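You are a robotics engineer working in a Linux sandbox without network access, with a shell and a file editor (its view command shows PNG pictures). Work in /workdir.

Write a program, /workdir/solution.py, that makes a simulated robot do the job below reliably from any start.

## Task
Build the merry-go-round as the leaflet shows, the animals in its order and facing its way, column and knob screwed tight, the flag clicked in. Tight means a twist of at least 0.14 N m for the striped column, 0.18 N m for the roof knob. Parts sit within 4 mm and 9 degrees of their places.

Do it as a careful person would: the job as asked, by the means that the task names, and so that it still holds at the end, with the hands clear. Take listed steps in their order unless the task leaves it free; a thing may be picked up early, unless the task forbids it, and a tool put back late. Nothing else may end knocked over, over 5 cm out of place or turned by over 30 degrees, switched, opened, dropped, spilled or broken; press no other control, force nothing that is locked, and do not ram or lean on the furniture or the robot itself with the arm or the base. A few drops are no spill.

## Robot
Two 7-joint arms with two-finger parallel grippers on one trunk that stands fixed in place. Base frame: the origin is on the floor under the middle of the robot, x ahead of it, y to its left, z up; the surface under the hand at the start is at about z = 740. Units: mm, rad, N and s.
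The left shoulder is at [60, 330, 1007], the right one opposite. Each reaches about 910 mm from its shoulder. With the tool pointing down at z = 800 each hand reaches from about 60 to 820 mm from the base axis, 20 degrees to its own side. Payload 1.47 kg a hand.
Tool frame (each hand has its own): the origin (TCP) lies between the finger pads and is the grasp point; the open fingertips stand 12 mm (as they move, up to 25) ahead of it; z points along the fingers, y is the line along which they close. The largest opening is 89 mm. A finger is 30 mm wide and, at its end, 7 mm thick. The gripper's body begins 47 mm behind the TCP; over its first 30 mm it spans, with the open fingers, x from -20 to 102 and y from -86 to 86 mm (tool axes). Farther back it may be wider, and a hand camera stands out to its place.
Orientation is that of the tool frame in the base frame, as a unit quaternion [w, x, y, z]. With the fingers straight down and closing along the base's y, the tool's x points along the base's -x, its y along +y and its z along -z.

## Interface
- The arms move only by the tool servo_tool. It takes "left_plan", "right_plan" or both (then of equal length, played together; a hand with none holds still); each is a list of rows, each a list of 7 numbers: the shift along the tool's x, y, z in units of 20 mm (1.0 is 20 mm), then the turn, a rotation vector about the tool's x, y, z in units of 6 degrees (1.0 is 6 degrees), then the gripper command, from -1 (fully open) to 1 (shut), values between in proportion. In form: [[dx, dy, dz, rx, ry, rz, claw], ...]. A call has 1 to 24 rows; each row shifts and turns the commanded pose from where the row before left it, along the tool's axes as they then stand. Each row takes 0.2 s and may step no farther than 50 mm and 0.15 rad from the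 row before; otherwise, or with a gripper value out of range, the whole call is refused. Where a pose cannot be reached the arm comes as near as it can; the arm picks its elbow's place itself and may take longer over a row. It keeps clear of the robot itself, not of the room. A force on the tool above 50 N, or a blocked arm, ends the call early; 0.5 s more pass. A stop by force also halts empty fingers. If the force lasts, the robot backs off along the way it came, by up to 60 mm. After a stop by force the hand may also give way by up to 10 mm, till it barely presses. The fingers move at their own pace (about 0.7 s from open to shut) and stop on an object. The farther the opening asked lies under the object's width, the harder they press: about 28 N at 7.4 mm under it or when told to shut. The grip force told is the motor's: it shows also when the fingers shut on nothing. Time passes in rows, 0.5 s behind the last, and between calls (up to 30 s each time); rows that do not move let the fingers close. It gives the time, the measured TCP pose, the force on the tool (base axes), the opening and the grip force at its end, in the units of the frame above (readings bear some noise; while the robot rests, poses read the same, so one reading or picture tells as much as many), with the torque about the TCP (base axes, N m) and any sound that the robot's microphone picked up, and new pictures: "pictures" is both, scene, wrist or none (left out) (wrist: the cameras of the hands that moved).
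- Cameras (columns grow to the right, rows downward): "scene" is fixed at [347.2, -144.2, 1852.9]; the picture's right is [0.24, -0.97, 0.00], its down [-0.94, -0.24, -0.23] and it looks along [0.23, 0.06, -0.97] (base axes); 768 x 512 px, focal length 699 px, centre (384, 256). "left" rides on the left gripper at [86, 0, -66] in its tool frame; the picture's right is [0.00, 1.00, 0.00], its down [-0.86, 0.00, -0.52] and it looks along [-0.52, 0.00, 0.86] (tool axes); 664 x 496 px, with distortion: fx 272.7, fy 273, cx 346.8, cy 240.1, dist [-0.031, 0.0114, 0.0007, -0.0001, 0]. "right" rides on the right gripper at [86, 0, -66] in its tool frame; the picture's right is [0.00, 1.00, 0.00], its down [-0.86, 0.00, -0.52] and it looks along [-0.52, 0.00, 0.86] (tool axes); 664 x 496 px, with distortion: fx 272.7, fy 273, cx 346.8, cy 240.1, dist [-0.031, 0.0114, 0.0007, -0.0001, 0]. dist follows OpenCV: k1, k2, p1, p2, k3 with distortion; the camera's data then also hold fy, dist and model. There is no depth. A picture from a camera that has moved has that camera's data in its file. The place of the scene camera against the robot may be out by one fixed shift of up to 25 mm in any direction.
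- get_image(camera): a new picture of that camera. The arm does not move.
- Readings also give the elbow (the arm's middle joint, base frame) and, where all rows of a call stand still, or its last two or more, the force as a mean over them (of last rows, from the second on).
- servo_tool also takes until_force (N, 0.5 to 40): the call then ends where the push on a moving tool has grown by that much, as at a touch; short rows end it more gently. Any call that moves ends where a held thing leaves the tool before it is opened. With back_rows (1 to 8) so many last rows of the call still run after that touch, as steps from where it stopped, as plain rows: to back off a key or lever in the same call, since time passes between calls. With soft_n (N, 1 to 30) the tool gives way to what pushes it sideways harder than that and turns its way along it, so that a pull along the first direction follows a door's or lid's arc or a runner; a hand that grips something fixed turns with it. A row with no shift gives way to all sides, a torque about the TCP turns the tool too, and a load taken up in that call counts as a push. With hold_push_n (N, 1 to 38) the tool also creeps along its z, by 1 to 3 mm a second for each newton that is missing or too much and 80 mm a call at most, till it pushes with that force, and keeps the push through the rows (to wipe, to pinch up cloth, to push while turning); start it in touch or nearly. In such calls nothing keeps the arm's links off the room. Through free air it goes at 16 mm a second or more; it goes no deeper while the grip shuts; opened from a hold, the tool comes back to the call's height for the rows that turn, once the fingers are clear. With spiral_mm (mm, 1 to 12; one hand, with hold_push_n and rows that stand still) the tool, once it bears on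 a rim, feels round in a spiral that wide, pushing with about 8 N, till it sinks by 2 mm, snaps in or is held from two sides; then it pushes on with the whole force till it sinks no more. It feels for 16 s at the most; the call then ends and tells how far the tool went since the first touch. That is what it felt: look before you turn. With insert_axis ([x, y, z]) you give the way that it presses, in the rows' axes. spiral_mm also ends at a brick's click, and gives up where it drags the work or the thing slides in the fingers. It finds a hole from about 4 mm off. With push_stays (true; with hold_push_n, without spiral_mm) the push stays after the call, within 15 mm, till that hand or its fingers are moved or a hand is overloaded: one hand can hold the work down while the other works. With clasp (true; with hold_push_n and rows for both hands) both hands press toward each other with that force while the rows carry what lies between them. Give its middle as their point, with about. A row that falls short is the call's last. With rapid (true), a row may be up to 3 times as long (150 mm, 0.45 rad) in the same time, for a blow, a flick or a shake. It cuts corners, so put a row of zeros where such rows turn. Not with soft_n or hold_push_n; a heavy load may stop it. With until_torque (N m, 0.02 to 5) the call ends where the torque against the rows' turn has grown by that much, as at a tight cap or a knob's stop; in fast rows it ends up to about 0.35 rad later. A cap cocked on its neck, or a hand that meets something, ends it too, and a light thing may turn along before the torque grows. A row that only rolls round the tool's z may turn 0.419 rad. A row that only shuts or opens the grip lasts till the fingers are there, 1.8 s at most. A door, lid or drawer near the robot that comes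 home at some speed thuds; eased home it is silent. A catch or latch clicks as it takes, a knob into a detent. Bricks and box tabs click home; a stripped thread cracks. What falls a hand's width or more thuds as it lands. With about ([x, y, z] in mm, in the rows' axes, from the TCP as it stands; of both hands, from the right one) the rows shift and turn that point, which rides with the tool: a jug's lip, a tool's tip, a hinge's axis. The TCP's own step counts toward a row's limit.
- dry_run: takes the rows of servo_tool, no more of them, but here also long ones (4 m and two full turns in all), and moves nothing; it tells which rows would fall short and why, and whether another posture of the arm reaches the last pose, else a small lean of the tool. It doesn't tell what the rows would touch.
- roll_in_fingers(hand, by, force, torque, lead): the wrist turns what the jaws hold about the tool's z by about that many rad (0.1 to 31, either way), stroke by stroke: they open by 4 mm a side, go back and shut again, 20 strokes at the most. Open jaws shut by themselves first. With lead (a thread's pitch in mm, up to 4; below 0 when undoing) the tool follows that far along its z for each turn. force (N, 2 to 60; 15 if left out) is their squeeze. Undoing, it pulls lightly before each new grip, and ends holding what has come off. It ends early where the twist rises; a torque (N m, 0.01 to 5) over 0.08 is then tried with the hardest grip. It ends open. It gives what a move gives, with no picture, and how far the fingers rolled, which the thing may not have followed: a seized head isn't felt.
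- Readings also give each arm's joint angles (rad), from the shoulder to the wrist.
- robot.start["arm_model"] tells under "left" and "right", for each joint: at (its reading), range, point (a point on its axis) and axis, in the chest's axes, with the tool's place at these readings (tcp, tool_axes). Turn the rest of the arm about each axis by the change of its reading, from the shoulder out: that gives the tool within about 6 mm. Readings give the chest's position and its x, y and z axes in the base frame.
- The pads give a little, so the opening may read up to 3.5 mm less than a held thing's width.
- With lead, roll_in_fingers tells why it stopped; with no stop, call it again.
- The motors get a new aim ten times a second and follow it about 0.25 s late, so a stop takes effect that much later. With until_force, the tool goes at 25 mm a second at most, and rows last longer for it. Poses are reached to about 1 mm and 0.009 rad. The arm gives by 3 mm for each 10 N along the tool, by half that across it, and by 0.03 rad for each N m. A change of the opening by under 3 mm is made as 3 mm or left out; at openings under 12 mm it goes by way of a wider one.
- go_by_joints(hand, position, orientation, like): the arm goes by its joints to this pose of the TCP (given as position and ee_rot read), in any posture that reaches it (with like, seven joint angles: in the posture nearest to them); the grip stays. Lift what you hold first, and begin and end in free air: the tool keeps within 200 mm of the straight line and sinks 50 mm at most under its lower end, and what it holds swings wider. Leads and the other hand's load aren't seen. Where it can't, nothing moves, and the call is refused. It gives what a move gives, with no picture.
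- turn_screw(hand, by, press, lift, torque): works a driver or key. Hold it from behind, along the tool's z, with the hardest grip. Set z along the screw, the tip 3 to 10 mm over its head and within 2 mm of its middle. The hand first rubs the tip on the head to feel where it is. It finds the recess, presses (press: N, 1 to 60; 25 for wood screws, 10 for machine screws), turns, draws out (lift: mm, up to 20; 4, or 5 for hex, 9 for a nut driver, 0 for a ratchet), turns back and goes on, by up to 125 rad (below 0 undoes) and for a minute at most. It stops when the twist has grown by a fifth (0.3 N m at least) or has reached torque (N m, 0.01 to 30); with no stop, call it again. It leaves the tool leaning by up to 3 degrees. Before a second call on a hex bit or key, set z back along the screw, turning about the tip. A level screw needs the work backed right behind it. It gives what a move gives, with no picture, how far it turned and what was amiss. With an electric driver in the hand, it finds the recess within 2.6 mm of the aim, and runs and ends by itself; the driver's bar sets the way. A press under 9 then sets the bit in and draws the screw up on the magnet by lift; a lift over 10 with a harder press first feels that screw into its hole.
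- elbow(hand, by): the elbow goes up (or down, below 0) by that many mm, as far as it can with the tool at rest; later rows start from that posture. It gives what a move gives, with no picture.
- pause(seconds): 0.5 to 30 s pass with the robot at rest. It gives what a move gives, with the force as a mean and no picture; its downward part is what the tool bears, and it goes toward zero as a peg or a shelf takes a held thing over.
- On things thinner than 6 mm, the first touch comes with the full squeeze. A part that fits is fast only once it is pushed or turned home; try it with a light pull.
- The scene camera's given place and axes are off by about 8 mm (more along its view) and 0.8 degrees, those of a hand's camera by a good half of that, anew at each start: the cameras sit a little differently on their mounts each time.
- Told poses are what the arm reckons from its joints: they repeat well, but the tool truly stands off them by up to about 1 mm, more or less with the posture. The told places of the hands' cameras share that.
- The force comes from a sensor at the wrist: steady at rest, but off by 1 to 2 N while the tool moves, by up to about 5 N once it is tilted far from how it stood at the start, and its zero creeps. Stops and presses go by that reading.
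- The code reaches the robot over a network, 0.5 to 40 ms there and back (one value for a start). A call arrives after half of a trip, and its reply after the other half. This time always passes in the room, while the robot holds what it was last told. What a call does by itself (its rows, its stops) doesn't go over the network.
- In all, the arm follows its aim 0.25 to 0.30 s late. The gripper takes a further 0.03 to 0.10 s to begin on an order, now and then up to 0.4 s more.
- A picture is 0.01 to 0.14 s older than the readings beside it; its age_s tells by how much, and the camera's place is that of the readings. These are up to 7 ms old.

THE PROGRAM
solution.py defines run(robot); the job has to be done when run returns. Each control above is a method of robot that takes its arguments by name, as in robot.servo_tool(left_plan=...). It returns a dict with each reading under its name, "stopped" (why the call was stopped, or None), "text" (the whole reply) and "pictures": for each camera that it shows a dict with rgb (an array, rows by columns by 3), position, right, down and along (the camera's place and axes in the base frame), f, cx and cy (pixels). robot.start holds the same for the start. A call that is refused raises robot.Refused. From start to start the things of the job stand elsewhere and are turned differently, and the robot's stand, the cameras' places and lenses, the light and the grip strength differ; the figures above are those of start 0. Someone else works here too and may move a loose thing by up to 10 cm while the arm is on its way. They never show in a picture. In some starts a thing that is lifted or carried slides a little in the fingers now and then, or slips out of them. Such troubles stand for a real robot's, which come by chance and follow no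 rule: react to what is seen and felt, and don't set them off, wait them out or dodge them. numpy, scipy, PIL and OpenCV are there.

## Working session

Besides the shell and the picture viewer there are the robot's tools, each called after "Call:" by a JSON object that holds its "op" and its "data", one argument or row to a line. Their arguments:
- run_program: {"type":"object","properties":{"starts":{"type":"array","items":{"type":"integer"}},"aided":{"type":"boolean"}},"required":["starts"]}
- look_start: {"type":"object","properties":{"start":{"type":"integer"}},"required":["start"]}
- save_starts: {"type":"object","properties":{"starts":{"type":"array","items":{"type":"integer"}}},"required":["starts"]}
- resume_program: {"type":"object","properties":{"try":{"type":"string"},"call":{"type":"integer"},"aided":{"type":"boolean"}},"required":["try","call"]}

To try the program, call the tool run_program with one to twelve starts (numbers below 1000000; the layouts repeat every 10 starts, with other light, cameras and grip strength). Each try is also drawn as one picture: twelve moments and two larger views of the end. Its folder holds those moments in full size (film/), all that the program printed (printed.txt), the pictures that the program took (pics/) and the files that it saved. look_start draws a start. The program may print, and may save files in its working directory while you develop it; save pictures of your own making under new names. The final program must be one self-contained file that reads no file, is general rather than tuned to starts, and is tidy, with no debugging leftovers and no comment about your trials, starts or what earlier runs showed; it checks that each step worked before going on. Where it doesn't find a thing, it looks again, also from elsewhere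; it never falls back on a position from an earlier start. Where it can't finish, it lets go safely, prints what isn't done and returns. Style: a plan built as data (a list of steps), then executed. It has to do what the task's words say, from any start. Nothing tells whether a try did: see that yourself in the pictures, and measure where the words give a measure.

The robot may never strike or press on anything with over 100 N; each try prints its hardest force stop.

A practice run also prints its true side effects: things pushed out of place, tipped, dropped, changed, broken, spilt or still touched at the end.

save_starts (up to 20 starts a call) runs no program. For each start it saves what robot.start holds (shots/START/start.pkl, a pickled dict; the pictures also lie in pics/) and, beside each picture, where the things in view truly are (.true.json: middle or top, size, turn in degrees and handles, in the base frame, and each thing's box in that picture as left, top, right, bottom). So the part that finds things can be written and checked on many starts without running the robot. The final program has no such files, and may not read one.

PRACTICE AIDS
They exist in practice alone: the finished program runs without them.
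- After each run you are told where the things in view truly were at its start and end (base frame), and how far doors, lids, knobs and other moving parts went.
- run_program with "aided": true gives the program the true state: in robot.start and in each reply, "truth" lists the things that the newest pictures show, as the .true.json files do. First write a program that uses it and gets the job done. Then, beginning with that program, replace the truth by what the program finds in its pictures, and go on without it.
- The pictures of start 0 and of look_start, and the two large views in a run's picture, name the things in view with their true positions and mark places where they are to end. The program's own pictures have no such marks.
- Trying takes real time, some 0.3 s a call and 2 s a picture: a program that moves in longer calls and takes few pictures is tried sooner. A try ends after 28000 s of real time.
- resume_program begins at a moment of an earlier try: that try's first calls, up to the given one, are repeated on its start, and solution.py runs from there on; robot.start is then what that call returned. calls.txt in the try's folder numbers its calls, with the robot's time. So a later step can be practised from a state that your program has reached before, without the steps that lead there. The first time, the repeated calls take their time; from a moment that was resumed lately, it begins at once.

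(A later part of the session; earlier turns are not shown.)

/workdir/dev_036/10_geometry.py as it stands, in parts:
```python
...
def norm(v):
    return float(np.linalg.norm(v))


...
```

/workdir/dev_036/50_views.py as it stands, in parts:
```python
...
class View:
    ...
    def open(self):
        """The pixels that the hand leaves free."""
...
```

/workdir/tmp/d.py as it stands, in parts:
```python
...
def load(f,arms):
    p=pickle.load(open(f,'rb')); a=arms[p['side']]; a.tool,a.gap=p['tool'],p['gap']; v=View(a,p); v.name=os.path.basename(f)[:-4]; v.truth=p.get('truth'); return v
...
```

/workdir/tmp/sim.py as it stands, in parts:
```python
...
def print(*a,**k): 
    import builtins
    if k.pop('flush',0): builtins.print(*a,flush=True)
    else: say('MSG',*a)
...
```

```bash
cd /workdir && sed -n 138,200p runs/036_start67/log.txt | cut -c1-190; echo ...; sed -n 300,425p runs/036_start67/log.txt | grep -v -E ' (servo|elbow) ' | cut -c1-190
```

```text
 252 == step 5 pole t=506.6 cpu=43 pics=54
 252 arrange [96] pole -> 2.5 L (10, 270, 25, 0, 0) site(platform,1) spin 0 
 252 pick L pole (10, 270, 25, 0, 0)
 256  relocate v256 pole -> True pole off [-0.1  0.5 -0. ] yaw -0 tilt 0/0.0
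 258  relocate v258 pole -> True pole off [-0.7  0.6  0. ] yaw 0 tilt 0/0.4
 262 line_up L site(platform,1)
 263  track_load v263 -> (0.46,0.00) pole off [-1.   0.1 -0.1] yaw 0 tilt 0/0.4
 263  lookout v263 site(platform,1) -> [660 -54 895]z[ 3 -3 -9]x[ 7 -6  4] 
 267  track_load v267 -> (0.27,0.00) pole off [-0.5  1.3 -0.4] yaw 0 tilt 0/0.2
 267  track_toy v267 -> True platform off [-0.1  1.   0.2] yaw 0 tilt 0/0.1
 267  track_upright v267 platform -> 0.90 platform off [-0.1  1.1  0.2] yaw 0 tilt 0/0.1
 271  track_load v271 -> (0.39,0.00) pole off [-0.6  1.  -0.1] yaw -0 tilt 0/0.1
 271 enter L site(platform,1) pole
 275  sink L site(platform,1) 5.50 -> True h 3.8 F [ 0.2 -0.4  1.1]
 275 lower L site(platform,1)
 276  sink L site(platform,1) 0.50 -> True h 0.2 F [ 0.2 -0.1  2.2]
 278 confirm L pole
 279  track_toy v279 -> True platform off [-0.3  1.2  0.2] yaw -0 tilt 0/0.1
 279  track_upright v279 pole -> 0.72 pole off [-0.2  0.9 -0.5] yaw -0 tilt 0/0.4
 279 == step 6 pole t=544.8 cpu=45 pics=60
 279 arrange [48] pole -> 4.6 L (10, 270, 25, 0, 0) site(platform,0) spin -90 
 279 spin -1.57
 283  track_toy v283 -> True platform off [-0.1  1.   0.2] yaw 0 tilt 0/0.1
 283  track_upright v283 pole -> 0.58 pole off [ 0.9  0.8 -0.6] yaw 0 tilt 0/0.2
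 285  track_toy v285 -> True platform off [-0.5  0.7  0.2] yaw 0 tilt 0/0.1
 285  track_upright v285 pole -> 0.71 pole off [ 0.8  0.1 -0.6] yaw 0 tilt 0/0.6
 293  track_toy v293 -> True platform off [0.1 0.6 0.2] yaw -0 tilt 0/0.1
 293 arrange [48] pole -> 2.4 L (10, 270, 25, 0, 0) site(platform,0) spin 0 
 293 pick L pole (10, 270, 25, 0, 0)
 296  relocate v296 pole -> True pole off [-0.5  0.3 -0.2] yaw 0 tilt 0/0.1
 298  relocate v298 pole -> True pole off [-0.5  0.1 -0.1] yaw 0 tilt 0/0.2
 302 line_up L site(platform,0)
 303  track_load v303 -> (0.37,0.00) pole off [-0.7  0.3  0.1] yaw -0 tilt 0/0.2
 303  lookout v303 site(platform,0) -> [ 504 -168  895]z[ 2 -4 -9]x[ 4 -8  4] 
 307  elbow l 114 [ 0.2  0.4  0.7  1.6 -0.2  0.7 -0.2]
 308  elbow l 111 [ 0.5  0.4  0.3  1.6  0.   0.7 -0.4]
 310  track_load v310 -> (0.33,0.00) pole off [-0.   0.9  1.2] yaw 0 tilt 0/0.2
 310  track_toy v310 -> True platform off [-0.   0.4  0.2] yaw 1 tilt 0/0.1
 310  track_upright v310 platform -> 0.79 platform off [-0.   0.4  0.2] yaw 1 tilt 0/0.1
 314  track_load v314 -> (1.20,0.01) pole off [-0.3 -0.2  1.4] yaw -0 tilt 1/1.2
 314 enter L site(platform,0) pole
 317   servo l [ 553.9 -191.1  912.9] F [-2.6 -0.5  4.2] gap 9.9 stopped in row 6 (left hand): touch
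 318   servo l [ 554.2 -192.4  912.6] F [-2.4 -0.8  6.6] gap 9.9 
 320   servo l [ 553.6 -193.7  912.7] F [-1.7 -0.3  3.8] gap 9.9 stopped in row 3 (left hand): touch
 321   servo l [ 554.3 -194.2  912.2] F [-2.  -0.4  5.7] gap 9.9 
 323   servo l [ 554.2 -195.9  912.5] F [-1.5 -0.2  3.8] gap 9.9 stopped in row 3 (left hand): touch
 324   servo l [ 554.  -196.7  912.1] F [-1.4 -0.6  5.9] gap 9.9 
 326   servo l [ 554.2 -198.1  912. ] F [-1.2 -0.2  4.1] gap 9.9 stopped in row 3 (left hand): touch
 327   servo l [ 554.4 -198.6  911.5] F [-1.7 -0.8  6.1] gap 9.9 
 329   servo l [ 555.  -200.3  912.1] F [-1.1 -0.3  4.2] gap 9.9 stopped in row 3 (left hand): touch
 330   servo l [ 555.4 -201.2  911.4] F [-1.5 -0.6  6.4] gap 9.9 
 331  sink L site(platform,0) 5.50 -> False h 17.6 F [-2.1 -1.2  6.4]
 335   servo l [ 555.5 -191.2  913.1] F [-2.3 -1.   3.1] gap 9.9 stopped in row 3 (left hand): touch
 336   servo l [ 555.8 -191.6  912.9] F [-3.  -1.3  5.5] gap 9.9 
 338   servo l [ 555.9 -192.1  912.9] F [-2.8 -1.1  3.9] gap 9.9 stopped in row 3 (left hand): touch
 339   servo l [ 555.7 -191.6  912.8] F [-3.1 -1.5  6.5] gap 9.9 
 341   servo l [ 555.7 -193.4  912.8] F [-1.9 -0.7  4. ] gap 9.9 stopped in row 3 (left hand): touch
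 342   servo l [ 556.  -193.8  912.6] F [-2.5 -0.7  6.9] gap 9.9 
 344   servo l [ 556.  -194.2  912.6] F [-2.  -1.8  4.5] gap 9.9 stopped in row 3 (left hand): touch
 345   servo l [ 556.1 -194.   912.5] F [-2.7 -1.7  6.8] gap 9.9 
 347   servo l [ 556.1 -195.1  912.5] F [-1.5 -0.7  4.3] gap 9.9 stopped in row 3 (left hand): touch
 348   servo l [ 556.2 -195.8  912.2] F [-1.9 -0.7  6.6] gap 9.9 
 349  sink L site(platform,0) 5.50 -> False h 18.3 F [-2.5 -1.4  6.8]
...
 535  sink L site(platform,0) 5.50 -> False h 17.7 F [-2.7 -2.1  6.8]
 554  sink L site(platform,0) 5.50 -> False h 17.5 F [-3.1 -2.7  7.1]
 572  sink L site(platform,0) 5.50 -> False h 17.5 F [-2.4 -1.2  7.2]
 582  sink L site(platform,0) 5.50 -> True h 0.1 F [-1.9 -2.1  3.2]
 582 lower L site(platform,0)
 583  sink L site(platform,0) 0.50 -> True h -1.4 F [-2.  -1.8  3.2]
 585 confirm L pole
 586  track_toy v586 -> True platform off [-0.2  0.4  0.2] yaw -1 tilt 0/0.1
 586  track_upright v586 pole -> 0.64 pole off [-0.5  0.7 -0.6] yaw -1 tilt 0/0.7
 586 == step 7 pony t=901.1 cpu=53 pics=69
 586 arrange [72] pony -> 3.3 L (20, 0, 36, 0, -14) site(pole,0) spin 0 
 586 pick L pony (20, 0, 36, 0, -14)
 591  relocate v591 pony -> True pony off [ 0.6 -0.2  0.1] yaw -0 tilt 0/0.1
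 593  relocate v593 pony -> True pony off [ 0.4 -0.5  0. ] yaw -0 tilt 0/0.1
 597 line_up L site(pole,0)
 598  track_load v598 -> (0.77,0.00) pony off [ 0.5 -0.4 -1.2] yaw -1 tilt 14/13.8
 598  lookout v598 site(pole,0) -> [ 517 -174  912]z[ 3 -5 -8]x[ 5 -7  6] 
 600  ?? practice drop pony [705.5  53.4 914. ]
 603  travel failed L [694  51 924]z[ 6  1 -8]x[7 3 6] [ 517 -174  912]z[ 3 -5 -8]x[ 5 -7  6] [ 0.6  0.5 -0.2  1.7 -0.6  0.5  1.3] the pony slipped out of the fingers
 603  !! Dropped the pony slipped out of the fingers
 603 recover
 603 seek pony
 603  look_round [705.4  53.4 740. ] 300
 614  discover [3] -> None ([], [('pony off [-0.3  0.6 -0.2] yaw 1 tilt 90/90.0', array([590.,  -0., 750.]))])
 614  look_round [589.7  -0.4 749.8] 212.20
 633  discover [3] -> None ([], [('pony off [-0.6  0.  -0.1] yaw 1 tilt 90/90.0', array([589.,  -1., 750.]))])
 633 arrange [0] pony -> inf None None None spin 0 
 633 make_handy pony inf
 633  relay pony [  0   0 740]z[ 0  0 10]x[10  0  0] inf
 633  relay pony [580  30 750]z[  3 -10   0]x[-10  -3   0] inf [  0   0 740]z[ 0  0 10]x[10  0  0]
 633   pick L pony (62, 90, 90, 0, 0)
 645    relocate v645 pony -> True pony off [-0.4  0.5 -0.2] yaw 1 tilt 90/90.0
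 647    relocate v647 pony -> True pony off [-0.6  0.6 -0.3] yaw 1 tilt 90/90.0
 651   set_down L site(None,None)
 651    line_up L site(None,None)
 652     track_load v652 -> (0.31,0.01) pony off [-0.2 -0.2 -0.1] yaw -1 tilt 90/90.0
 656     track_load v656 -> (0.31,0.00) pony off [-0.6  0.2 -0. ] yaw -1 tilt 90/90.3
 657    lower L site(None,None)
 658     sink L site(None,None) 0.50 -> True h 0.6 F [1.2 0.1 0.7]
 660 arrange [0] pony -> inf None None None spin 0 
 660 make_handy pony inf
 660  relay pony [  0   0 740]z[ 0  0 10]x[10  0  0] inf
 660   pick L pony (62, 90, 57, 0, 0)
 665    relocate v665 pony -> True pony off [-0.2  0.3 -0.2] yaw 0 tilt 90/90.0
 667    relocate v667 pony -> True pony off [-0.5  0.2 -0.1] yaw -1 tilt 90/90.0
 671   set_down L site(None,None)
 671    line_up L site(None,None)
 672     track_load v672 -> (0.31,0.01) pony off [-0.7  0.1  0.3] yaw -1 tilt 90/90.1
 679     track_load v679 -> (0.41,0.00) pony off [-0.5  0.6 -0.5] yaw 0 tilt 1/0.0
 680    lower L site(None,None)
 681     sink L site(None,None) 0.50 -> True h 0.8 F [1.1 0.3 0.4]
 683 arrange [72] pony -> 2.6 R (20, 0, 36, 0, 0) site(pole,1) spin 0 
 683 pick R pony (20, 0, 36, 0, 0)
 690  relocate v690 pony -> True pony off [ 0.3  0.5 -0.1] yaw 0 tilt 0/0.0
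 692  relocate v692 pony -> True pony off [ 0.6 -0.1  0.3] yaw 0 tilt 0/0.0
 696 line_up R site(pole,1)
 697  track_load v697 -> (0.46,0.00) pony off [-0.5 -0.1 -0. ] yaw 0 tilt 0/0.1
 697  lookout v697 site(pole,1) -> [ 636 -271  911]z[ 5  3 -8]x[7 5 6] 
 702  ?? SLID pony [-1.5 -0.9  4.4] down is [-0.6 -0.   0.8] tilt 4
 702  track_load v702 -> (4.81,0.08) pony off [ 0.  -0.6  0.9] yaw 0 tilt 4/4.4
 702  track_toy v702 -> True platform off [-0.3 -0.3  0.2] yaw 0 tilt 0/0.1
 702  track_upright v702 pole -> 0.15 pole off [ 91.5 -16.4  -0.5] yaw 0 tilt 0/0.1
 706  track_load v706 -> (0.24,0.00) pony off [ 0.1 -0.5  0.5] yaw 0 tilt 0/0.2
 706 enter R site(pole,1) pony
 710  sink R site(pole,1) 63 -> True h 60.3 F [ 0.4 -1.   0. ]
 710 lower R site(pole,1)
 712  sink R site(pole,1) 0.50 -> True h -0.9 F [ 0.2 -1.2  0.1]
 714 confirm R pony
 715  track_toy v715 -> True platform off [-0.3 -0.3  0.2] yaw -0 tilt 0/0.1
 715  track_upright v715 pony -> 0.51 pony off [ 2.8 -0.2 11.7] yaw -4 tilt 0/0.1
 715  inspect R pony
 718   track_toy v718 -> True platform off [-0.2  0.1  0.2] yaw 0 tilt 0/0.1
 718   track_upright v718 pony -> 0.72 pony off [ 3.1  0.3 11.7] yaw -4 tilt 0/0.1
 718 == step 8 elephant t=1157.1 cpu=114 pics=93
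 718 arrange [72] elephant -> 5.1 L (20, 0, 36, 0, 0) site(pole,2) spin -135 
 718 spin -1.57
```

```bash
cd /workdir && cat > tmp/tr.py <<'E'
# tr.py RUN name [from] : prints when the true pose of things with that name changes
import sys,glob,pickle,re,numpy as np
d=glob.glob(f'/workdir/runs/{sys.argv[1]}*')[0]; seen=[]
for f in sorted(glob.glob(d+'/v*.pkl'),key=lambda f:int(re.findall(r'v(\d+)\.pkl',f)[0])):
    n=int(re.findall(r'v(\d+)\.pkl',f)[0])
    if len(sys.argv)>3 and n<int(sys.argv[3]): continue
    if len(sys.argv)>4 and n>int(sys.argv[4]): continue
    p=pickle.load(open(f,'rb')); out=[]
    for t in p['truth'] or []:
        if sys.argv[2] in t['name']:
            c=np.array(t['centre'])
            if not any(np.linalg.norm(c-s)<2 for s in seen): seen.append(c); out.append((t['centre'],t['tilt'],t['yaw']))
    if out: print(n,out)
E
python3 tmp/tr.py 036_start67 pole 279 730; sed -n 683,703p runs/036_start67/calls.txt | cut -c1-200
```

```text
279 [([578.0, -214.0, 840.0], 0, -132.0), ([666.0, -117.0, 840.0], 0, -132.0), ([731.0, 110.0, 805.0], 0, -98.0), ([573.0, -121.0, 840.0], 0, -132.0)]
293 [([562.0, -192.0, 840.0], 1, -156.0), ([682.0, -138.0, 840.0], 0, -156.0), ([594.0, -105.0, 840.0], 1, -156.0)]
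296 [([731.0, 110.0, 751.0], 0, -98.0)]
303 [([731.0, 110.0, 829.0], 0, -98.0)]
310 [([506.0, -173.0, 839.0], 0, -156.0)]
314 [([570.0, -192.0, 840.0], 8, -155.0), ([678.0, -140.0, 844.0], 5, -155.0), ([560.0, -195.0, 883.0], 1, -155.0), ([592.0, -107.0, 841.0], 4, -155.0)]
586 [([572.0, -201.0, 840.0], 0, -145.0), ([680.0, -125.0, 840.0], 0, -145.0), ([559.0, -192.0, 854.0], 1, -156.0), ([588.0, -109.0, 840.0], 0, -145.0)]
683 1100.9 s servo_tool
684 1101.5 s dry_run
685 1105.4 s servo_tool
686 1106.4 s servo_tool
687 1106.5 s dry_run
688 1110.8 s servo_tool
689 1111.9 s servo_tool
690 1112.0 s get_image
691 1114.9 s servo_tool
692 1115.0 s get_image
693 1117.8 s servo_tool
694 1118.8 s servo_tool
695 1120.1 s servo_tool
696 1121.9 s servo_tool
697 1121.9 s get_image
698 1122.8 s dry_run
699 1128.9 s servo_tool
700 1131.8 s servo_tool
701 1134.1 s servo_tool
702 1134.2 s get_image
703 1135.4 s dry_run
```

```bash
cd /workdir && python3 tmp/w.py 036_start67 285 293 310 314; python3 - <<'E'
import pickle,numpy as np
np.set_printoptions(suppress=True,precision=2)
for n in (285,293):
    p=pickle.load(open(f'/workdir/runs/036_start67_aided/v{n}.pkl','rb')) if 0 else pickle.load(open(__import__('glob').glob(f'/workdir/runs/036_start67*/v{n}.pkl')[0],'rb'))
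    print(p['tool'])
E
cat dev/55_fit.py dev/60_find.py
```

```text
[[   0.65   -0.66    0.38  558.8 ]
 [  -0.57   -0.75   -0.33 -196.4 ]
 [   0.5     0.     -0.86  929.1 ]
 [   0.      0.      0.      1.  ]]
[[ -0.58  -0.75  -0.32 590.2 ]
 [ -0.65   0.67  -0.37 -93.5 ]
 [  0.49  -0.01  -0.87 942.5 ]
 [  0.     0.     0.     1.  ]]
# ---------------------------------------------------------------------------------------------------- fitting

def motion(x):
    return pose(x[:3], rot(x[3:]))


@dataclass
class Guess:
    """A pose, and how far it may be off: in shift along and turn about the axes of a frame."""
    pose: np.ndarray
    frame: np.ndarray
    spread: tuple
    x: np.ndarray = field(default_factory=lambda: np.zeros(6))

    @property
    def best(self):
        return self.frame @ motion(self.x) @ inv(self.frame) @ self.pose

    def slopes(self, points, gradients):
        """How residuals change with x, given their gradients at the points."""
        R = self.frame[:3, :3]
        return np.c_[gradients @ R, np.cross(points - apply(self.frame, self.x[:3]), gradients) @ R]


def on_table(T, tilt=0.002, turn=0.3):
    return Guess(T, pose(T[:3, 3]), (15, 15, 0.4, tilt, tilt, turn))


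def residuals(edges, T, softness):
    """How far the part's edges at the pose T lie from their matches, with weights that play down the outliers."""
    points = apply(T, edges.own)
    off = ((edges.view.project(points) - edges.pixels) * edges.normals).sum(1)
    weights = np.sqrt(edges.weights / (1 + (off / softness) ** 2))
    return points, weights * off, weights[:, None] * np.einsum('ni,nij->nj', edges.normals, edges.view.slopes(points))


def refine(views, part, guess, others, reaches=(3.5, 2.5, 1.5)):
    """The pose near the guess at which the part's edges lie best on those of the pictures."""
    prior = np.diag(1 / np.square(guess.spread))
    for reach in reaches:
        matches = [edges.match(reach) for edges in (Edges(view, part, guess.best, others) for view in views) if edges]
        for softness in (reach, reach / 2, reach / 3):
            normal, pull = prior.copy(), prior @ guess.x
            for edges in matches:
                points, off, gradients = residuals(edges, guess.best, softness)
                J = guess.slopes(points, gradients)
                normal, pull = normal + J.T @ J, pull + J.T @ off
            guess.x = guess.x - np.linalg.solve(normal, pull)
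    return guess.best


def search(views, part, T, others, span=0.0, axes=(X, Y), present=False):
    """The shift of T along two axes, by the span at most, that the pictures bear out best; and how well (0 to 1)."""
    sets = [edges for edges in (Edges(view, part, T, others, 140) for view in views) if edges.share > 0.2]
    if not sets:
        return T, 0.0
    count = min(round(span * max(edges.view.scale(T[:3, 3]) for edges in sets) / 1.5), 16)
    shifts = np.array(list(itertools.product(np.linspace(-span, span, 2 * count + 1) * (count > 0), repeat=2))) @ axes
    scores = sum(edges.agreement(shifts, present) for edges in sets) / sum(edges.weights.sum() for edges in sets)
    return shifted(T, shifts[scores.argmax()]), float(scores.max())


def advantage(view, part, T, rival, pixels):
    """How much better the picture bears out the pose T than its rival, on the edges that lie so many pixels apart."""
    scores = []
    for own, other in ((T, rival), (rival, T)):
        edges = Edges(view, part, own, (), 900)
        differ = np.abs(((view.project(apply(other, edges.own)) - edges.pixels) * edges.normals).sum(1)) > pixels
        scores.append(edges.fits(np.zeros((1, 3)), True)[differ].sum() / (differ.sum() + 4))
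    return scores[0] - scores[1]


def calibrate(arm, sightings):
    """Finds how the camera sits from sightings (view, part, the pose that it seems to have there) of parts at rest."""
    views, parts = (list(dict.fromkeys(sighting[k] for sighting in sightings)) for k in (0, 1))
    matches = [Edges(view, part, T, ()).match(2) for view, part, T in sightings]
    mount = Guess(np.eye(4), np.eye(4), (8, 8, 8, 0.01, 0.01, 0.01))
    guesses = {part: on_table(pose([*T[:2, 3], TABLE_Z], rot(Z * heading(T[:, 0])))) for _, part, T in sightings}
    guesses.update({view: Guess(np.eye(4), view.tool, (0.3, 0.3, 0.3, 0.001, 0.001, 0.001)) for view in views})
    unknowns = [mount, *guesses.values()]
    columns = {key: np.arange(6) + 6 * (k + 1) for k, key in enumerate(guesses)}
    prior = np.diag(np.concatenate([1 / np.square(guess.spread) for guess in unknowns]))
    for softness in (100, 20, 5, 2, 1, 0.7, 0.5):
        normal, pull = prior.copy(), prior @ np.concatenate([guess.x for guess in unknowns])
        for edges in matches:
            place, jitter = guesses[edges.part], guesses[edges.view]
            points, off, gradients = residuals(edges, jitter.best @ place.best, softness)
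            J = np.c_[-Guess(np.eye(4), edges.view.eye, ()).slopes(points, gradients),
                      place.slopes(points, gradients), jitter.slopes(points, gradients)]
            index = np.r_[np.arange(6), columns[edges.part], columns[edges.view]]
            normal[np.ix_(index, index)] += J.T @ J
            pull[index] += J.T @ off
        for guess, step in zip(unknowns, np.linalg.solve(normal, pull).reshape(-1, 6)):
            guess.x = guess.x - step
        arm.mount = mount.best
    for part in parts:
        part.pose = guesses[part].best


# ---------------------------------------------------------------------------------------------------- finding

SEEN = 0.5                  # the score from which a part counts as seen where it is expected ...
FOUND = 0.62                # ... and where it is not
PLAIN = 0.82                # the score from which there is no better pose to look for
TABLE_AREA = np.array([(230, -760), (960, 690)])
GAPS = {'roof': 22, 'column': 7, 'flag': 10}        # half of how far apart the patches of one part may lie


def patches(view, part):
    """The middle and the length, in pixels, of each patch of the part's colour."""
    mask = ((view.tint(part.kind.colours[:1]) > 0.5) * view.open).astype(np.uint8)
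    size = 2 * round(view.scale(np.r_[view.eye[:2, 3], TABLE_Z]) * GAPS.get(part.name, 1)) + 1
    mask = cv2.morphologyEx(mask, cv2.MORPH_CLOSE, cv2.getStructuringElement(cv2.MORPH_ELLIPSE, (size, size)))
    contours = cv2.findContours(mask, cv2.RETR_EXTERNAL, cv2.CHAIN_APPROX_NONE)[0]
    return [(pixel, max(sides)) for pixel, sides, _ in (cv2.minAreaRect(c) for c in contours if len(c) >= 14)]


def spots(view, part, height, others):
    """Where at that height the middle of the part may be, judged by the patches of its colour."""
    found, eye = [], view.eye[:3, 3]
    for pixel, length in patches(view, part):
        point, behind = view.at_height(pixel, height), view.at_height(pixel, TABLE_Z)
        if point is None or (point[:2] < TABLE_AREA[0]).any() or (point[:2] > TABLE_AREA[1]).any():
            continue
        if 0.6 * part.extents[1] < length / view.scale(point) < 1.45 * part.extents[2] + 8 and not any(
                norm(other.middle - point) < 22 and other.name != 'holder'
                or hidden(other.shape, other.pose, eye, [behind if part.kind.colours[0] in other.kind.colours else point])[0]
                for other in others if other is not part and other.pose is not None):
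            found.append(point)
    return found


def perches(views, part, others):
    """Points, at any height, where two pictures both show a patch that may be the part; the likeliest first."""
    pairs = [(norm(a - b), (a + b) / 2) for height in TABLE_Z + np.arange(5, 170, 4)
             for one, other in itertools.combinations([spots(view, part, height, others) for view in views], 2)
             for a in one for b in other]
    places = []
    for miss, point in sorted(pairs, key=lambda pair: pair[0]):
        if miss < 6 + 0.1 * part.shape.radius and all(norm((point - place)[:2]) > 25 for place in places):
            places.append(point)
    return places


def nearest_views(views, point, count):
    views = [view for view in views if view.shows(point[None])[0]]
    return sorted(views, key=lambda view: norm(view.eye[:3, 3] - point))[:count]


def settle(views, part, T, others, span, present=False):
    """The best pose on the table near T, and its score."""
    T = search(views, part, T, others, span, present=present)[0]
    racked = part.kind.lift and T[2, 2] > 0.98
    T = refine(views, part, on_table(T, 0.015, 0.02) if racked else on_table(T), others)
    return search(views, part, T, others, present=present)


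def evidence(views, part, T, others, score):
    """The score as weighed by the length of the edges in sight, so that no pose wins by hiding its misfits."""
    sets = [Edges(view, part, T, others, 140) for view in views]
    return (score - 0.25) * sum(edges.stride * edges.weights.sum() for edges in sets) ** 0.7


def locate(views, part, T, others, span, present=False):
    """Like settle, whichever way the part is turned."""
    def best(T, yaws, span):
        tries = [search(views[:2], part, part.moved(T, apply(T, part.heart), yaw), (), span, present=present) for yaw in yaws]
        return [T for T, score in sorted(tries, key=lambda result: -result[1]) if score > 0.5 * SEEN]

    yaws = part.yaws(T)
    rough = best(T, yaws, span)[:3]
    if len(yaws) > 1:
        rough = [(best(T, yaws[1] * np.linspace(-0.4, 0.4, 5), 3) or [T])[0] for T in rough]
    return max((settle(views, part, T, others, 3, present) for T in rough), default=(T, 0.0),
               key=lambda result: evidence(views, part, result[0], others, result[1]))


def make_out(views, part, place, others):
    """The best pose, leaning any way, with the part's middle near the place; and its score."""
    def climb(T):
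        for angle in (0.2, 0.1, 0.05):
            T = search(views, part, T, (), 6, (Z, X))[0]
            for axis in (Z, X, Y):
                tries = [turned(T, axis * angle * sign, apply(T, part.heart)) for sign in (0, 1, -1)]
                T = max((search(views, part, T, (), 3) for T in tries), key=lambda result: result[1])[0]
        T = refine(views, part, Guess(T, pose(apply(T, part.heart)), (9, 9, 9, 0.2, 0.2, 0.2)), others, (5, 3.5, 2.5, 1.5))
        if part.kind.period == ROUND:
            T = T @ pose(0 * X, rot(Z * heading(T[2, :3])))
        return search(views, part, T, others)

    leans = [shifted(T, place - apply(T, part.heart)) for T in map(part.resting, part.ups())]
    rough = [search(views[:2], part, part.moved(T, place, yaw), (), 6 + 0.1 * part.shape.radius)
             for T in leans for yaw in part.yaws(T)]
    return max((climb(T) for T, _ in sorted(rough, key=lambda result: -result[1])[:8]),
               key=lambda result: evidence(views, part, result[0], others, result[1]))


def find(views, part, stances, others, count=1, present=False):
    """Poses (the best first) at which the pictures show such a part, anywhere on the table in one of the stances.

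    A part that was lost may also lie on something, or lean against it.
    """
    results = []
    for stance in stances:
        places = []
        for view in views:
            for point in spots(view, part, apply(stance, part.heart)[2], others):
                if all(norm(point - place) > 14 for place in places):
                    places.append(point)
        results += [locate(nearest_views(views, place, 3), part, part.moved(stance, place), others,
                           6 + 0.14 * part.shape.radius, present) for place in places]
    if part.lost_at is not None and all(score < PLAIN for _, score in results):
        leaning = [make_out(nearest_views(views, place, 3), part, place, others) for place in perches(views, part, others)[:3]]
        results += [(T, score - 0.05) for T, score in leaning]
    chosen = []
    for T, score in sorted(results, key=lambda result: -result[1]):
        if score > (SEEN if present else FOUND) and all(norm(apply(T, part.heart) - apply(other, part.heart)) > 25
                                                        for other in chosen):
            chosen.append(T)
    return chosen[:count]


def sight(views, part):
    """Where each picture, taken by itself, shows a big part; the poses have the camera's error in them."""
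    rest, found = part.resting(Z), []
    for view in views:
        for point in spots(view, part, apply(rest, part.heart)[2], ()):
            tries = [search([view], part, part.moved(rest, point, yaw), (), 25) for yaw in part.yaws(rest)]
            T = max(tries, key=lambda result: result[1])[0]
            T = refine([view], part, Guess(T, pose(T[:3, 3]), (15, 15, 15, 0.01, 0.01, 0.3)), (), (5, 3.5, 2.5, 1.5))
            if Edges(view, part, T, ()).share > 0.7 and search([view], part, T, ())[1] > SEEN:
                found.append((view, part, T))
    middle = np.median([T[:2, 3] for _, _, T in found] or [(0, 0)], axis=0)
    return [(view, part, T) for view, _, T in found if norm(T[:2, 3] - middle) < 25]


def find_leaflet(views, leaflet):
    """The pose at which the leaflet, standing behind the parts, covers most of the white and least of the rest."""
    sheet = leaflet.shape.cloud[:45 * 32].reshape(45, 32, 3)[::4, ::4].reshape(-1, 3)
    best, steps = np.array([800.0, 0.0, 0.0]), np.array([30.0, 40.0, 0.1])
    for counts in ((5, 10, 5), (3, 3, 3), (3, 3, 3)):
        grid = best + steps * np.array(list(itertools.product(*(range(-k, k + 1) for k in counts))))
        points = np.array([apply(pose((x, y, TABLE_Z), rot(Z * yaw)), sheet) for x, y, yaw in grid])
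        scores = 0
        for view in views:
            white, pixels = cv2.blur(view.tint(('white',)), (9, 9)), view.project(points)
            scores = scores + (view.shows(points) * (sample(white, pixels.clip(-9, 3e3)) - 0.4)).sum(1)
        best, steps = grid[np.argmax(scores)], steps / 3
    return settle(views, leaflet, pose((*best[:2], TABLE_Z), rot(Z * best[2])), (), 24)


def find_holder(views, holder, poles, others):
    """The holder has one more place than there are poles, at either end of their row."""
    feet = np.array([pole.pose[:3, 3] for pole in poles])
    along = np.linalg.svd(feet - feet.mean(0))[2][0]
    tries = [holder.moved(holder.resting(Z), feet.mean(0) + side * along * POLE_PITCH / 2, heading(along))
             for side in (1, -1)]
    near = nearest_views(views, feet.mean(0), 4)
    return max((search(near, holder, T, others, 2) for T in tries), key=lambda result: result[1])
```

View /workdir/tmp/a.png

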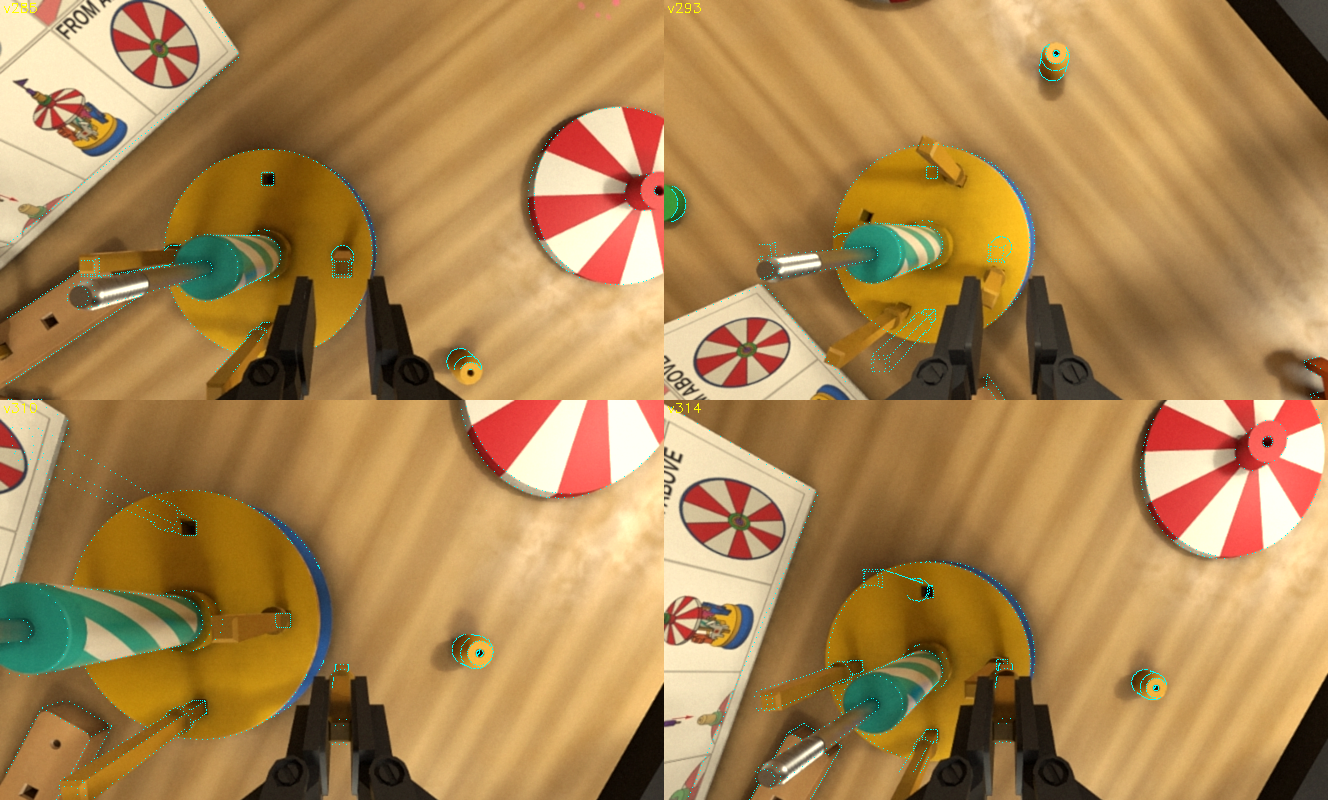

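```bash
cd /workdir && grep -h -E 'left the tool' runs/03[0-6]_*/log.txt | wc -l; for f in runs/0[23]*_*/log.txt; do grep -E -B3 'left the tool' $f | grep -v -E 'elbow|^--' | cut -c1-170 | sed "s|^|${f:5:12} |"; done | tail -70
```

```text
11
031_start5/l  601 recover the toy is not where it was
031_start5/l  601  line_up R site(None,None,0)
031_start5/l  602   track_load v602 -> (0.16,0.00) knob off [ 0.7  0.1 -0.1] yaw 0 tilt 0/0.2
031_start5/l  604   servo r [ 727.1 -420.8  920.1] F [-0.2 -0.4 -1. ] gap 0.0 heard: thud | stopped in row 16 (right hand): the held thing left the tool
034_start35/  271 pick L pole (10, 90, 25, 0, 0)
034_start35/  274  relocate v274 pole -> True pole off [ 0.2  0.  -0.1] yaw 1 tilt 0/0.2
034_start35/  276  relocate v276 pole -> True pole off [-0.  -0.2 -0.1] yaw 0 tilt 0/0.1
034_start35/  280  servo l [746.2 298.4 899.5] F [ 0.   0.1 -0.1] gap 0.0 stopped in row 6 (left hand): the held thing left the tool
034_start35/  405 line_up L site(pole,0,0)
034_start35/  406  track_load v406 -> (0.33,0.00) elephant off [-0.1 -0.2  0.6] yaw 1 tilt 0/0.4
034_start35/  406  lookout v406 site(pole,0,0) -> [681  14 909]z[-2 -5 -8]x[-3 -7  6] 
034_start35/  408  servo l [624.2 403.9 924.3] F [-0.4  0.1  0.2] gap 0.0 heard: thud | stopped in row 8 (left hand): the held thing left the tool
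034_start35/  533 line_up L site(pole,2,0)
034_start35/  534  track_load v534 -> (0.32,0.00) lion off [ 0.4 -0.3  0.5] yaw -0 tilt 0/0.2
034_start35/  534  lookout v534 site(pole,2,0) -> [481 -45 911]z[ 2  5 -8]x[3 8 6] 
034_start35/  536  servo l [ 655.9  408.7 1053.8] F [-0.2 -0.1  0. ] gap 0.0 heard: thud | stopped in row 9 (left hand): the held thing left the tool
034_start47/  585 line_up L site(pole,1,0)
034_start47/  586  track_load v586 -> (0.90,0.00) elephant off [-0.7  1.   0.4] yaw -0 tilt 0/0.5
034_start47/  586  lookout v586 site(pole,1,0) -> [590 -69 909]z[-2 -5 -8]x[-3 -7  6] 
034_start47/  588  servo l [636.1  22.5 934.9] F [ 0.3 -0.2  0.1] gap 0.0 heard: thud | stopped in row 20 (left hand): the held thing left the tool
035_start55/  361 line_up L site(pole,0)
035_start55/  362  track_load v362 -> (0.21,0.01) elephant off [-0.7 -0.1  0.3] yaw -1 tilt 0/0.4
035_start55/  362  lookout v362 site(pole,0) -> [676  23 908]z[-2 -6 -8]x[-2 -8  6] 
035_start55/  364  servo l [684.   92.1 918.6] F [-0.5  0.   0.5] gap 0.0 heard: thud | stopped in row 19 (left hand): the held thing left the tool
036_start63/  211  ?? SLID column [-0.7  1.4 21.4] down is [ 0.3 -0.   1. ] tilt 91
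036_start63/  211  track_load v211 -> (0.71,0.01) column off [ 2.3 -6.4 21. ] yaw -0 tilt 91/90.0
036_start63/  211  lookout v211 site(base,None) -> [460 -18 877]z[10  0 -3]x[ 3  0 10] 
036_start63/  213  servo r [ 441.  -208.7  836.4] F [-0.1 -0.9 -0.1] gap 0.0 stopped in row 3 (right hand): the held thing left the tool
036_start63/  440 line_up L site(platform,0)
036_start63/  441  track_load v441 -> (0.37,0.00) pole off [0.3 0.9 0.3] yaw 28 tilt 93/92.8
036_start63/  441  lookout v441 site(platform,0) -> [670 136 869]z[-4 -9 -3]x[-1 -2 10] 
036_start63/  443  servo l [679.1 305.9 865.5] F [ 0.6 -0.2 -0.7] gap 0.0 heard: thud | stopped in row 6 (left hand): the held thing left the tool
036_start66/   98  track_upright v98 base -> 0.81 base off [-0.5  0.   0.1] yaw 0 tilt 0/0.1
036_start66/  101  track_load v101 -> (0.28,0.00) bearing ring off [-0.4  0.   0.5] yaw -0 tilt 0/0.3
036_start66/  101 enter R site(base,None) bearing ring
036_start66/  105   servo r [522.1  -9.9 834. ] F [-0.6  0.  -0.3] gap 23.1 stopped in row 6 (right hand): the held thing left the tool
036_start66/  189 pick R column (32, 180, 75, 0, 0)
036_start66/  193  relocate v193 column -> True column off [-0.1  0.2 -0.2] yaw -0 tilt 90/90.1
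036_start66/  195  relocate v195 column -> True column off [0.1 0.3 0.1] yaw -0 tilt 90/90.0
036_start66/  199  servo r [ 621.  -486.9  799. ] F [ 0.6 -0.1  0.6] gap 0.0 stopped in row 6 (right hand): the held thing left the tool
036_start66/  574 line_up L site(pole,3)
036_start66/  575  track_load v575 -> (0.56,0.01) lion off [ 0.5 -0.  -0.6] yaw -0 tilt 0/0.3
036_start66/  575  lookout v575 site(pole,3) -> [409 -15 911]z[ 3 -5 -8]x[ 4 -7  6] 
036_start66/  577  servo l [705.1 330.5 870.7] F [-0.7  0.5  0.8] gap 0.0 stopped in row 4 (left hand): the held thing left the tool
```

```bash
cd /workdir && awk '$1>=300 && $1<=375' runs/036_start60/log.txt | grep -v -E ' elbow ' | cut -c1-210
```

```text
 300 confirm L pole
 301  track_toy v301 -> True platform off [ 0.5 -0.2  0.1] yaw 0 tilt 0/0.1
 301  track_upright v301 pole -> 0.77 pole off [ 0.1 -0.1 -0.6] yaw 0 tilt 0/0.1
 301 == step 5 pole t=622.8 cpu=96 pics=63
 301 arrange [49] pole -> 2.0 L (10, 180, -25, 0, 0) site(platform,2) spin 0 
 301 pick L pole (10, 180, -25, 0, 0)
 306  relocate v306 pole -> True pole off [ 0.8 -0.5 -0.1] yaw 1 tilt 0/0.1
 308  relocate v308 pole -> True pole off [ 0.5 -0.7  0.1] yaw 0 tilt 0/0.1
 312 line_up L site(platform,2)
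 313  track_load v313 -> (0.24,0.00) pole off [ 0.1 -1.  -0. ] yaw 0 tilt 0/0.1
 313  lookout v313 site(platform,2) -> [460  17 914]z[ 1  4 -9]x[-3 -9 -4] 
 318  track_load v318 -> (0.30,0.00) pole off [-0.2  0.3 -0.2] yaw 0 tilt 0/0.4
 318  track_toy v318 -> True platform off [-0.   0.   0.1] yaw 0 tilt 0/0.1
 318  track_upright v318 platform -> 0.85 platform off [-0.   0.   0.1] yaw 0 tilt 0/0.1
 321  track_load v321 -> (0.42,0.00) pole off [ 0.7  0.5 -0.3] yaw 0 tilt 0/0.5
 321 enter L site(platform,2) pole
 325  sink L site(platform,2) 5.50 -> True h 3.8 F [ 0.   0.1 -0.4]
 325 lower L site(platform,2)
 326  sink L site(platform,2) 0.50 -> True h -0.1 F [-0.2  0.8  1.4]
 328 confirm L pole
 329  track_toy v329 -> True platform off [ 0.6 -0.3  0.1] yaw 0 tilt 0/0.1
 329  track_upright v329 pole -> 0.82 pole off [ 0.2 -0.3 -0.6] yaw 0 tilt 0/0.9
 329 == step 6 pole t=665.0 cpu=99 pics=69
 329 arrange [1] pole -> inf None None None spin 0 
 329 make_handy pole inf
 329  relay pole [  0   0 751]z[-10   0   0]x[ 0  0 10] inf
 329  relay pole [683 113 752]z[  0 -10   0]x[ 5 -1  9] inf [  0   0 751]z[-10   0   0]x[ 0  0 10]
 329  relay pole [  0   0 751]z[-10   0   0]x[ 0  0 10] inf [  0   0 751]z[-10   0   0]x[ 0  0 10]
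 329  haul pole
 333   relocate v333 pole -> True pole off [ 0.2 -1.   1.3] yaw -1 tilt 92/92.4
 335   relocate v335 pole -> True pole off [ 0.2 -2.2  1.3] yaw -1 tilt 92/92.4
 336   servo l [679.6  61.4 787.3] F [-0.3  0.2  2.9] gap 59.6 stopped in row 6 (left hand): touch
 336   !! Trouble the left hand was stopped on its way
 336 recover
 337  servo l [678.4  62.  786.3] F [0.6 0.2 0.9] gap 67.6 
 338 arrange [1] pole -> inf None None None spin 0 
 338 make_handy pole inf
 338  relay pole [  0   0 751]z[-10   0   0]x[ 0  0 10] inf
 338  relay pole [684 112 752]z[  0 -10   0]x[ 5 -1  9] inf [  0   0 751]z[-10   0   0]x[ 0  0 10]
 338  relay pole [  0   0 751]z[-10   0   0]x[ 0  0 10] inf [  0   0 751]z[-10   0   0]x[ 0  0 10]
 338  haul pole
 341   relocate v341 pole -> True pole off [ 0.4 -0.8  1.3] yaw -1 tilt 92/92.4
 343   relocate v343 pole -> True pole off [ 0.  -1.9  1.3] yaw -1 tilt 92/92.4
 344   servo l [676.9  61.9 787. ] F [ 0.3 -1.   3.2] gap 61.5 stopped in row 6 (left hand): touch
 344   !! Trouble the left hand was stopped on its way
 344 recover
 345  servo l [676.   63.4 786.1] F [-0.3  0.4  2.5] gap 69.5 
 346 arrange [1] pole -> inf None None None spin 0 
 346 make_handy pole inf
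 346  relay pole [  0   0 751]z[-10   0   0]x[ 0  0 10] inf
 346  relay pole [684 112 752]z[  0 -10   0]x[ 5 -1  9] inf [  0   0 751]z[-10   0   0]x[ 0  0 10]
 346  relay pole [  0   0 751]z[-10   0   0]x[ 0  0 10] inf [  0   0 751]z[-10   0   0]x[ 0  0 10]
 346  haul pole
 349   relocate v349 pole -> True pole off [ 0.1 -0.8  1.3] yaw -1 tilt 92/92.3
 351   relocate v351 pole -> True pole off [ 0.2 -1.6  1.1] yaw -1 tilt 92/92.4
 352   servo l [679.8  64.2 787.4] F [0.8 0.2 1.2] gap 60.5 stopped in row 6 (left hand): touch
 352   !! Trouble the left hand was stopped on its way
 352 recover
 353  servo l [680.   64.3 786.4] F [0.8 0.2 0.8] gap 68.5 
 354 arrange [1] pole -> inf None None None spin 0 
 354 make_handy pole inf
 354  relay pole [  0   0 751]z[-10   0   0]x[ 0  0 10] inf
 354  relay pole [684 112 751]z[  0 -10   0]x[ 5 -1  9] inf [  0   0 751]z[-10   0   0]x[ 0  0 10]
 354  relay pole [  0   0 751]z[-10   0   0]x[ 0  0 10] inf [  0   0 751]z[-10   0   0]x[ 0  0 10]
 354  haul pole
 357   relocate v357 pole -> True pole off [ 0.1 -0.6  1.2] yaw -1 tilt 92/92.4
 359   relocate v359 pole -> True pole off [ 0.1 -1.6  1. ] yaw -1 tilt 92/92.4
 360   servo l [680.9  63.5 787.3] F [-0.3 -0.4  2.8] gap 60.9 stopped in row 6 (left hand): touch
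 360   !! Trouble the left hand was stopped on its way
 360 recover
 361  servo l [680.9  63.5 786.2] F [ 0.7 -0.2  0.6] gap 68.9 
 362 arrange [1] pole -> inf None None None spin 0 
 362 make_handy pole inf
 362  relay pole [  0   0 751]z[-10   0   0]x[ 0  0 10] inf
 362  relay pole [684 112 751]z[  0 -10   0]x[ 5 -1  9] inf [  0   0 751]z[-10   0   0]x[ 0  0 10]
 362  relay pole [  0   0 751]z[-10   0   0]x[ 0  0 10] inf [  0   0 751]z[-10   0   0]x[ 0  0 10]
 362  haul pole
 365   relocate v365 pole -> True pole off [ 0.2 -0.9  1.1] yaw -1 tilt 92/92.4
 367   relocate v367 pole -> True pole off [-0.  -1.8  1. ] yaw -1 tilt 92/92.4
 368   servo l [680.8  62.6 787.1] F [-0.1 -0.3  2.3] gap 60.9 stopped in row 6 (left hand): touch
 368   !! Trouble the left hand was stopped on its way
 368 recover
 369  servo l [681.   63.  785.8] F [ 0.9 -0.1  0.7] gap 68.9 
 370 !! step failed
 370 recover
 373 == end t=730.5 cpu=111 pics=79
```

```bash
cd /workdir && python3 tmp/w.py 036_start60 333 335 341 343 && cp tmp/a.png tmp/b.png; awk '/practice drop pole/{f=1} f' runs/036_start65/log.txt | grep -v -E ' elbow ' | cut -c1-190 | head -30; for s in 65 61 63 68; do ls runs/036_start$s/v*.pkl | sed 's/.*\/v//;s/.pkl//' | sort -n | tail -7 | tr '\n' ' '; echo; done
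```

```text
 218  ?? practice drop pole [610.6 119.9 918.4]
 220  servo l [607.9 110.5 972.6] F [ 0.3 -0.2  0.5] gap 22.1 heard: thud
 221  travel failed L [608 110 972]z[  0   0 -10]x[ 3 10  0] [597  96 874]z[ -1  -2 -10]x[ 4  9 -2] [ 0.5  0.4 -0.1  1.5  0.   1.3  1.6] the pole slipped out of the fingers
 221  !! Dropped the pole slipped out of the fingers
 221 recover
 221 seek pole
 221  look_round [610.6 119.  740. ] 300
 232  discover [3] -> None ([], [('pole off [-0.7 -0.5  0.2] yaw -0 tilt 93/92.9', array([544.,  70., 748.]))])
 232  look_round [544.3  70.5 748.2] 227.24
 245  discover [3] -> None ([], [('pole off [-1.  -0.7 -0.2] yaw -0 tilt 93/92.9', array([544.,  70., 748.]))])
 245 arrange [147] pole -> 1.9 L (10, 180, -25, 0, 0) site(platform,1) spin 0 
 245 pick L pole (10, 180, -25, 0, 0)
 249  relocate v249 pole -> True pole off [0.2 0.5 0.2] yaw 0 tilt 0/0.1
 251  relocate v251 pole -> True pole off [0.3 0.1 0.1] yaw 0 tilt 0/0.1
 255 line_up L site(platform,1)
 256  track_load v256 -> (0.13,0.00) pole off [0.3 0.  0.6] yaw 1 tilt 0/0.3
 256  lookout v256 site(platform,1) -> [589  92 895]z[-2 -4 -9]x[ 3  8 -4] 
 260  track_load v260 -> (0.59,0.00) pole off [-0.4 -0.2  0.6] yaw -0 tilt 0/0.2
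 260  track_toy v260 -> True platform off [ 0.  -0.1  0.3] yaw 0 tilt 0/0.1
 260  track_upright v260 platform -> 0.91 platform off [ 0.  -0.1  0.3] yaw 0 tilt 0/0.1
 264  track_load v264 -> (0.34,0.00) pole off [ 0.2 -0.9  1. ] yaw -0 tilt 0/0.2
 264 enter L site(platform,1) pole
 268  sink L site(platform,1) 5.50 -> True h 2.5 F [-0.4 -0.1  0.4]
 268 lower L site(platform,1)
 269  sink L site(platform,1) 0.50 -> True h 0.4 F [-0.7  0.   2.4]
 271 confirm L pole
 272  track_toy v272 -> True platform off [-0.2  0.   0.3] yaw -0 tilt 0/0.1
 272  track_upright v272 pole -> 0.72 pole off [-0.7 -0.7 -0.2] yaw -0 tilt 0/0.5
 272 == step 4 pole t=573.4 cpu=55 pics=57
 272 arrange [99] pole -> 2.1 L (10, 90, 25, 0, 0) site(platform,2) spin 0 
299 304 306 311 316 319 327 
166 174 178 183 186 191 196 
777 782 793 796 799 803 812 
822 833 837 844 850 853 856 
```

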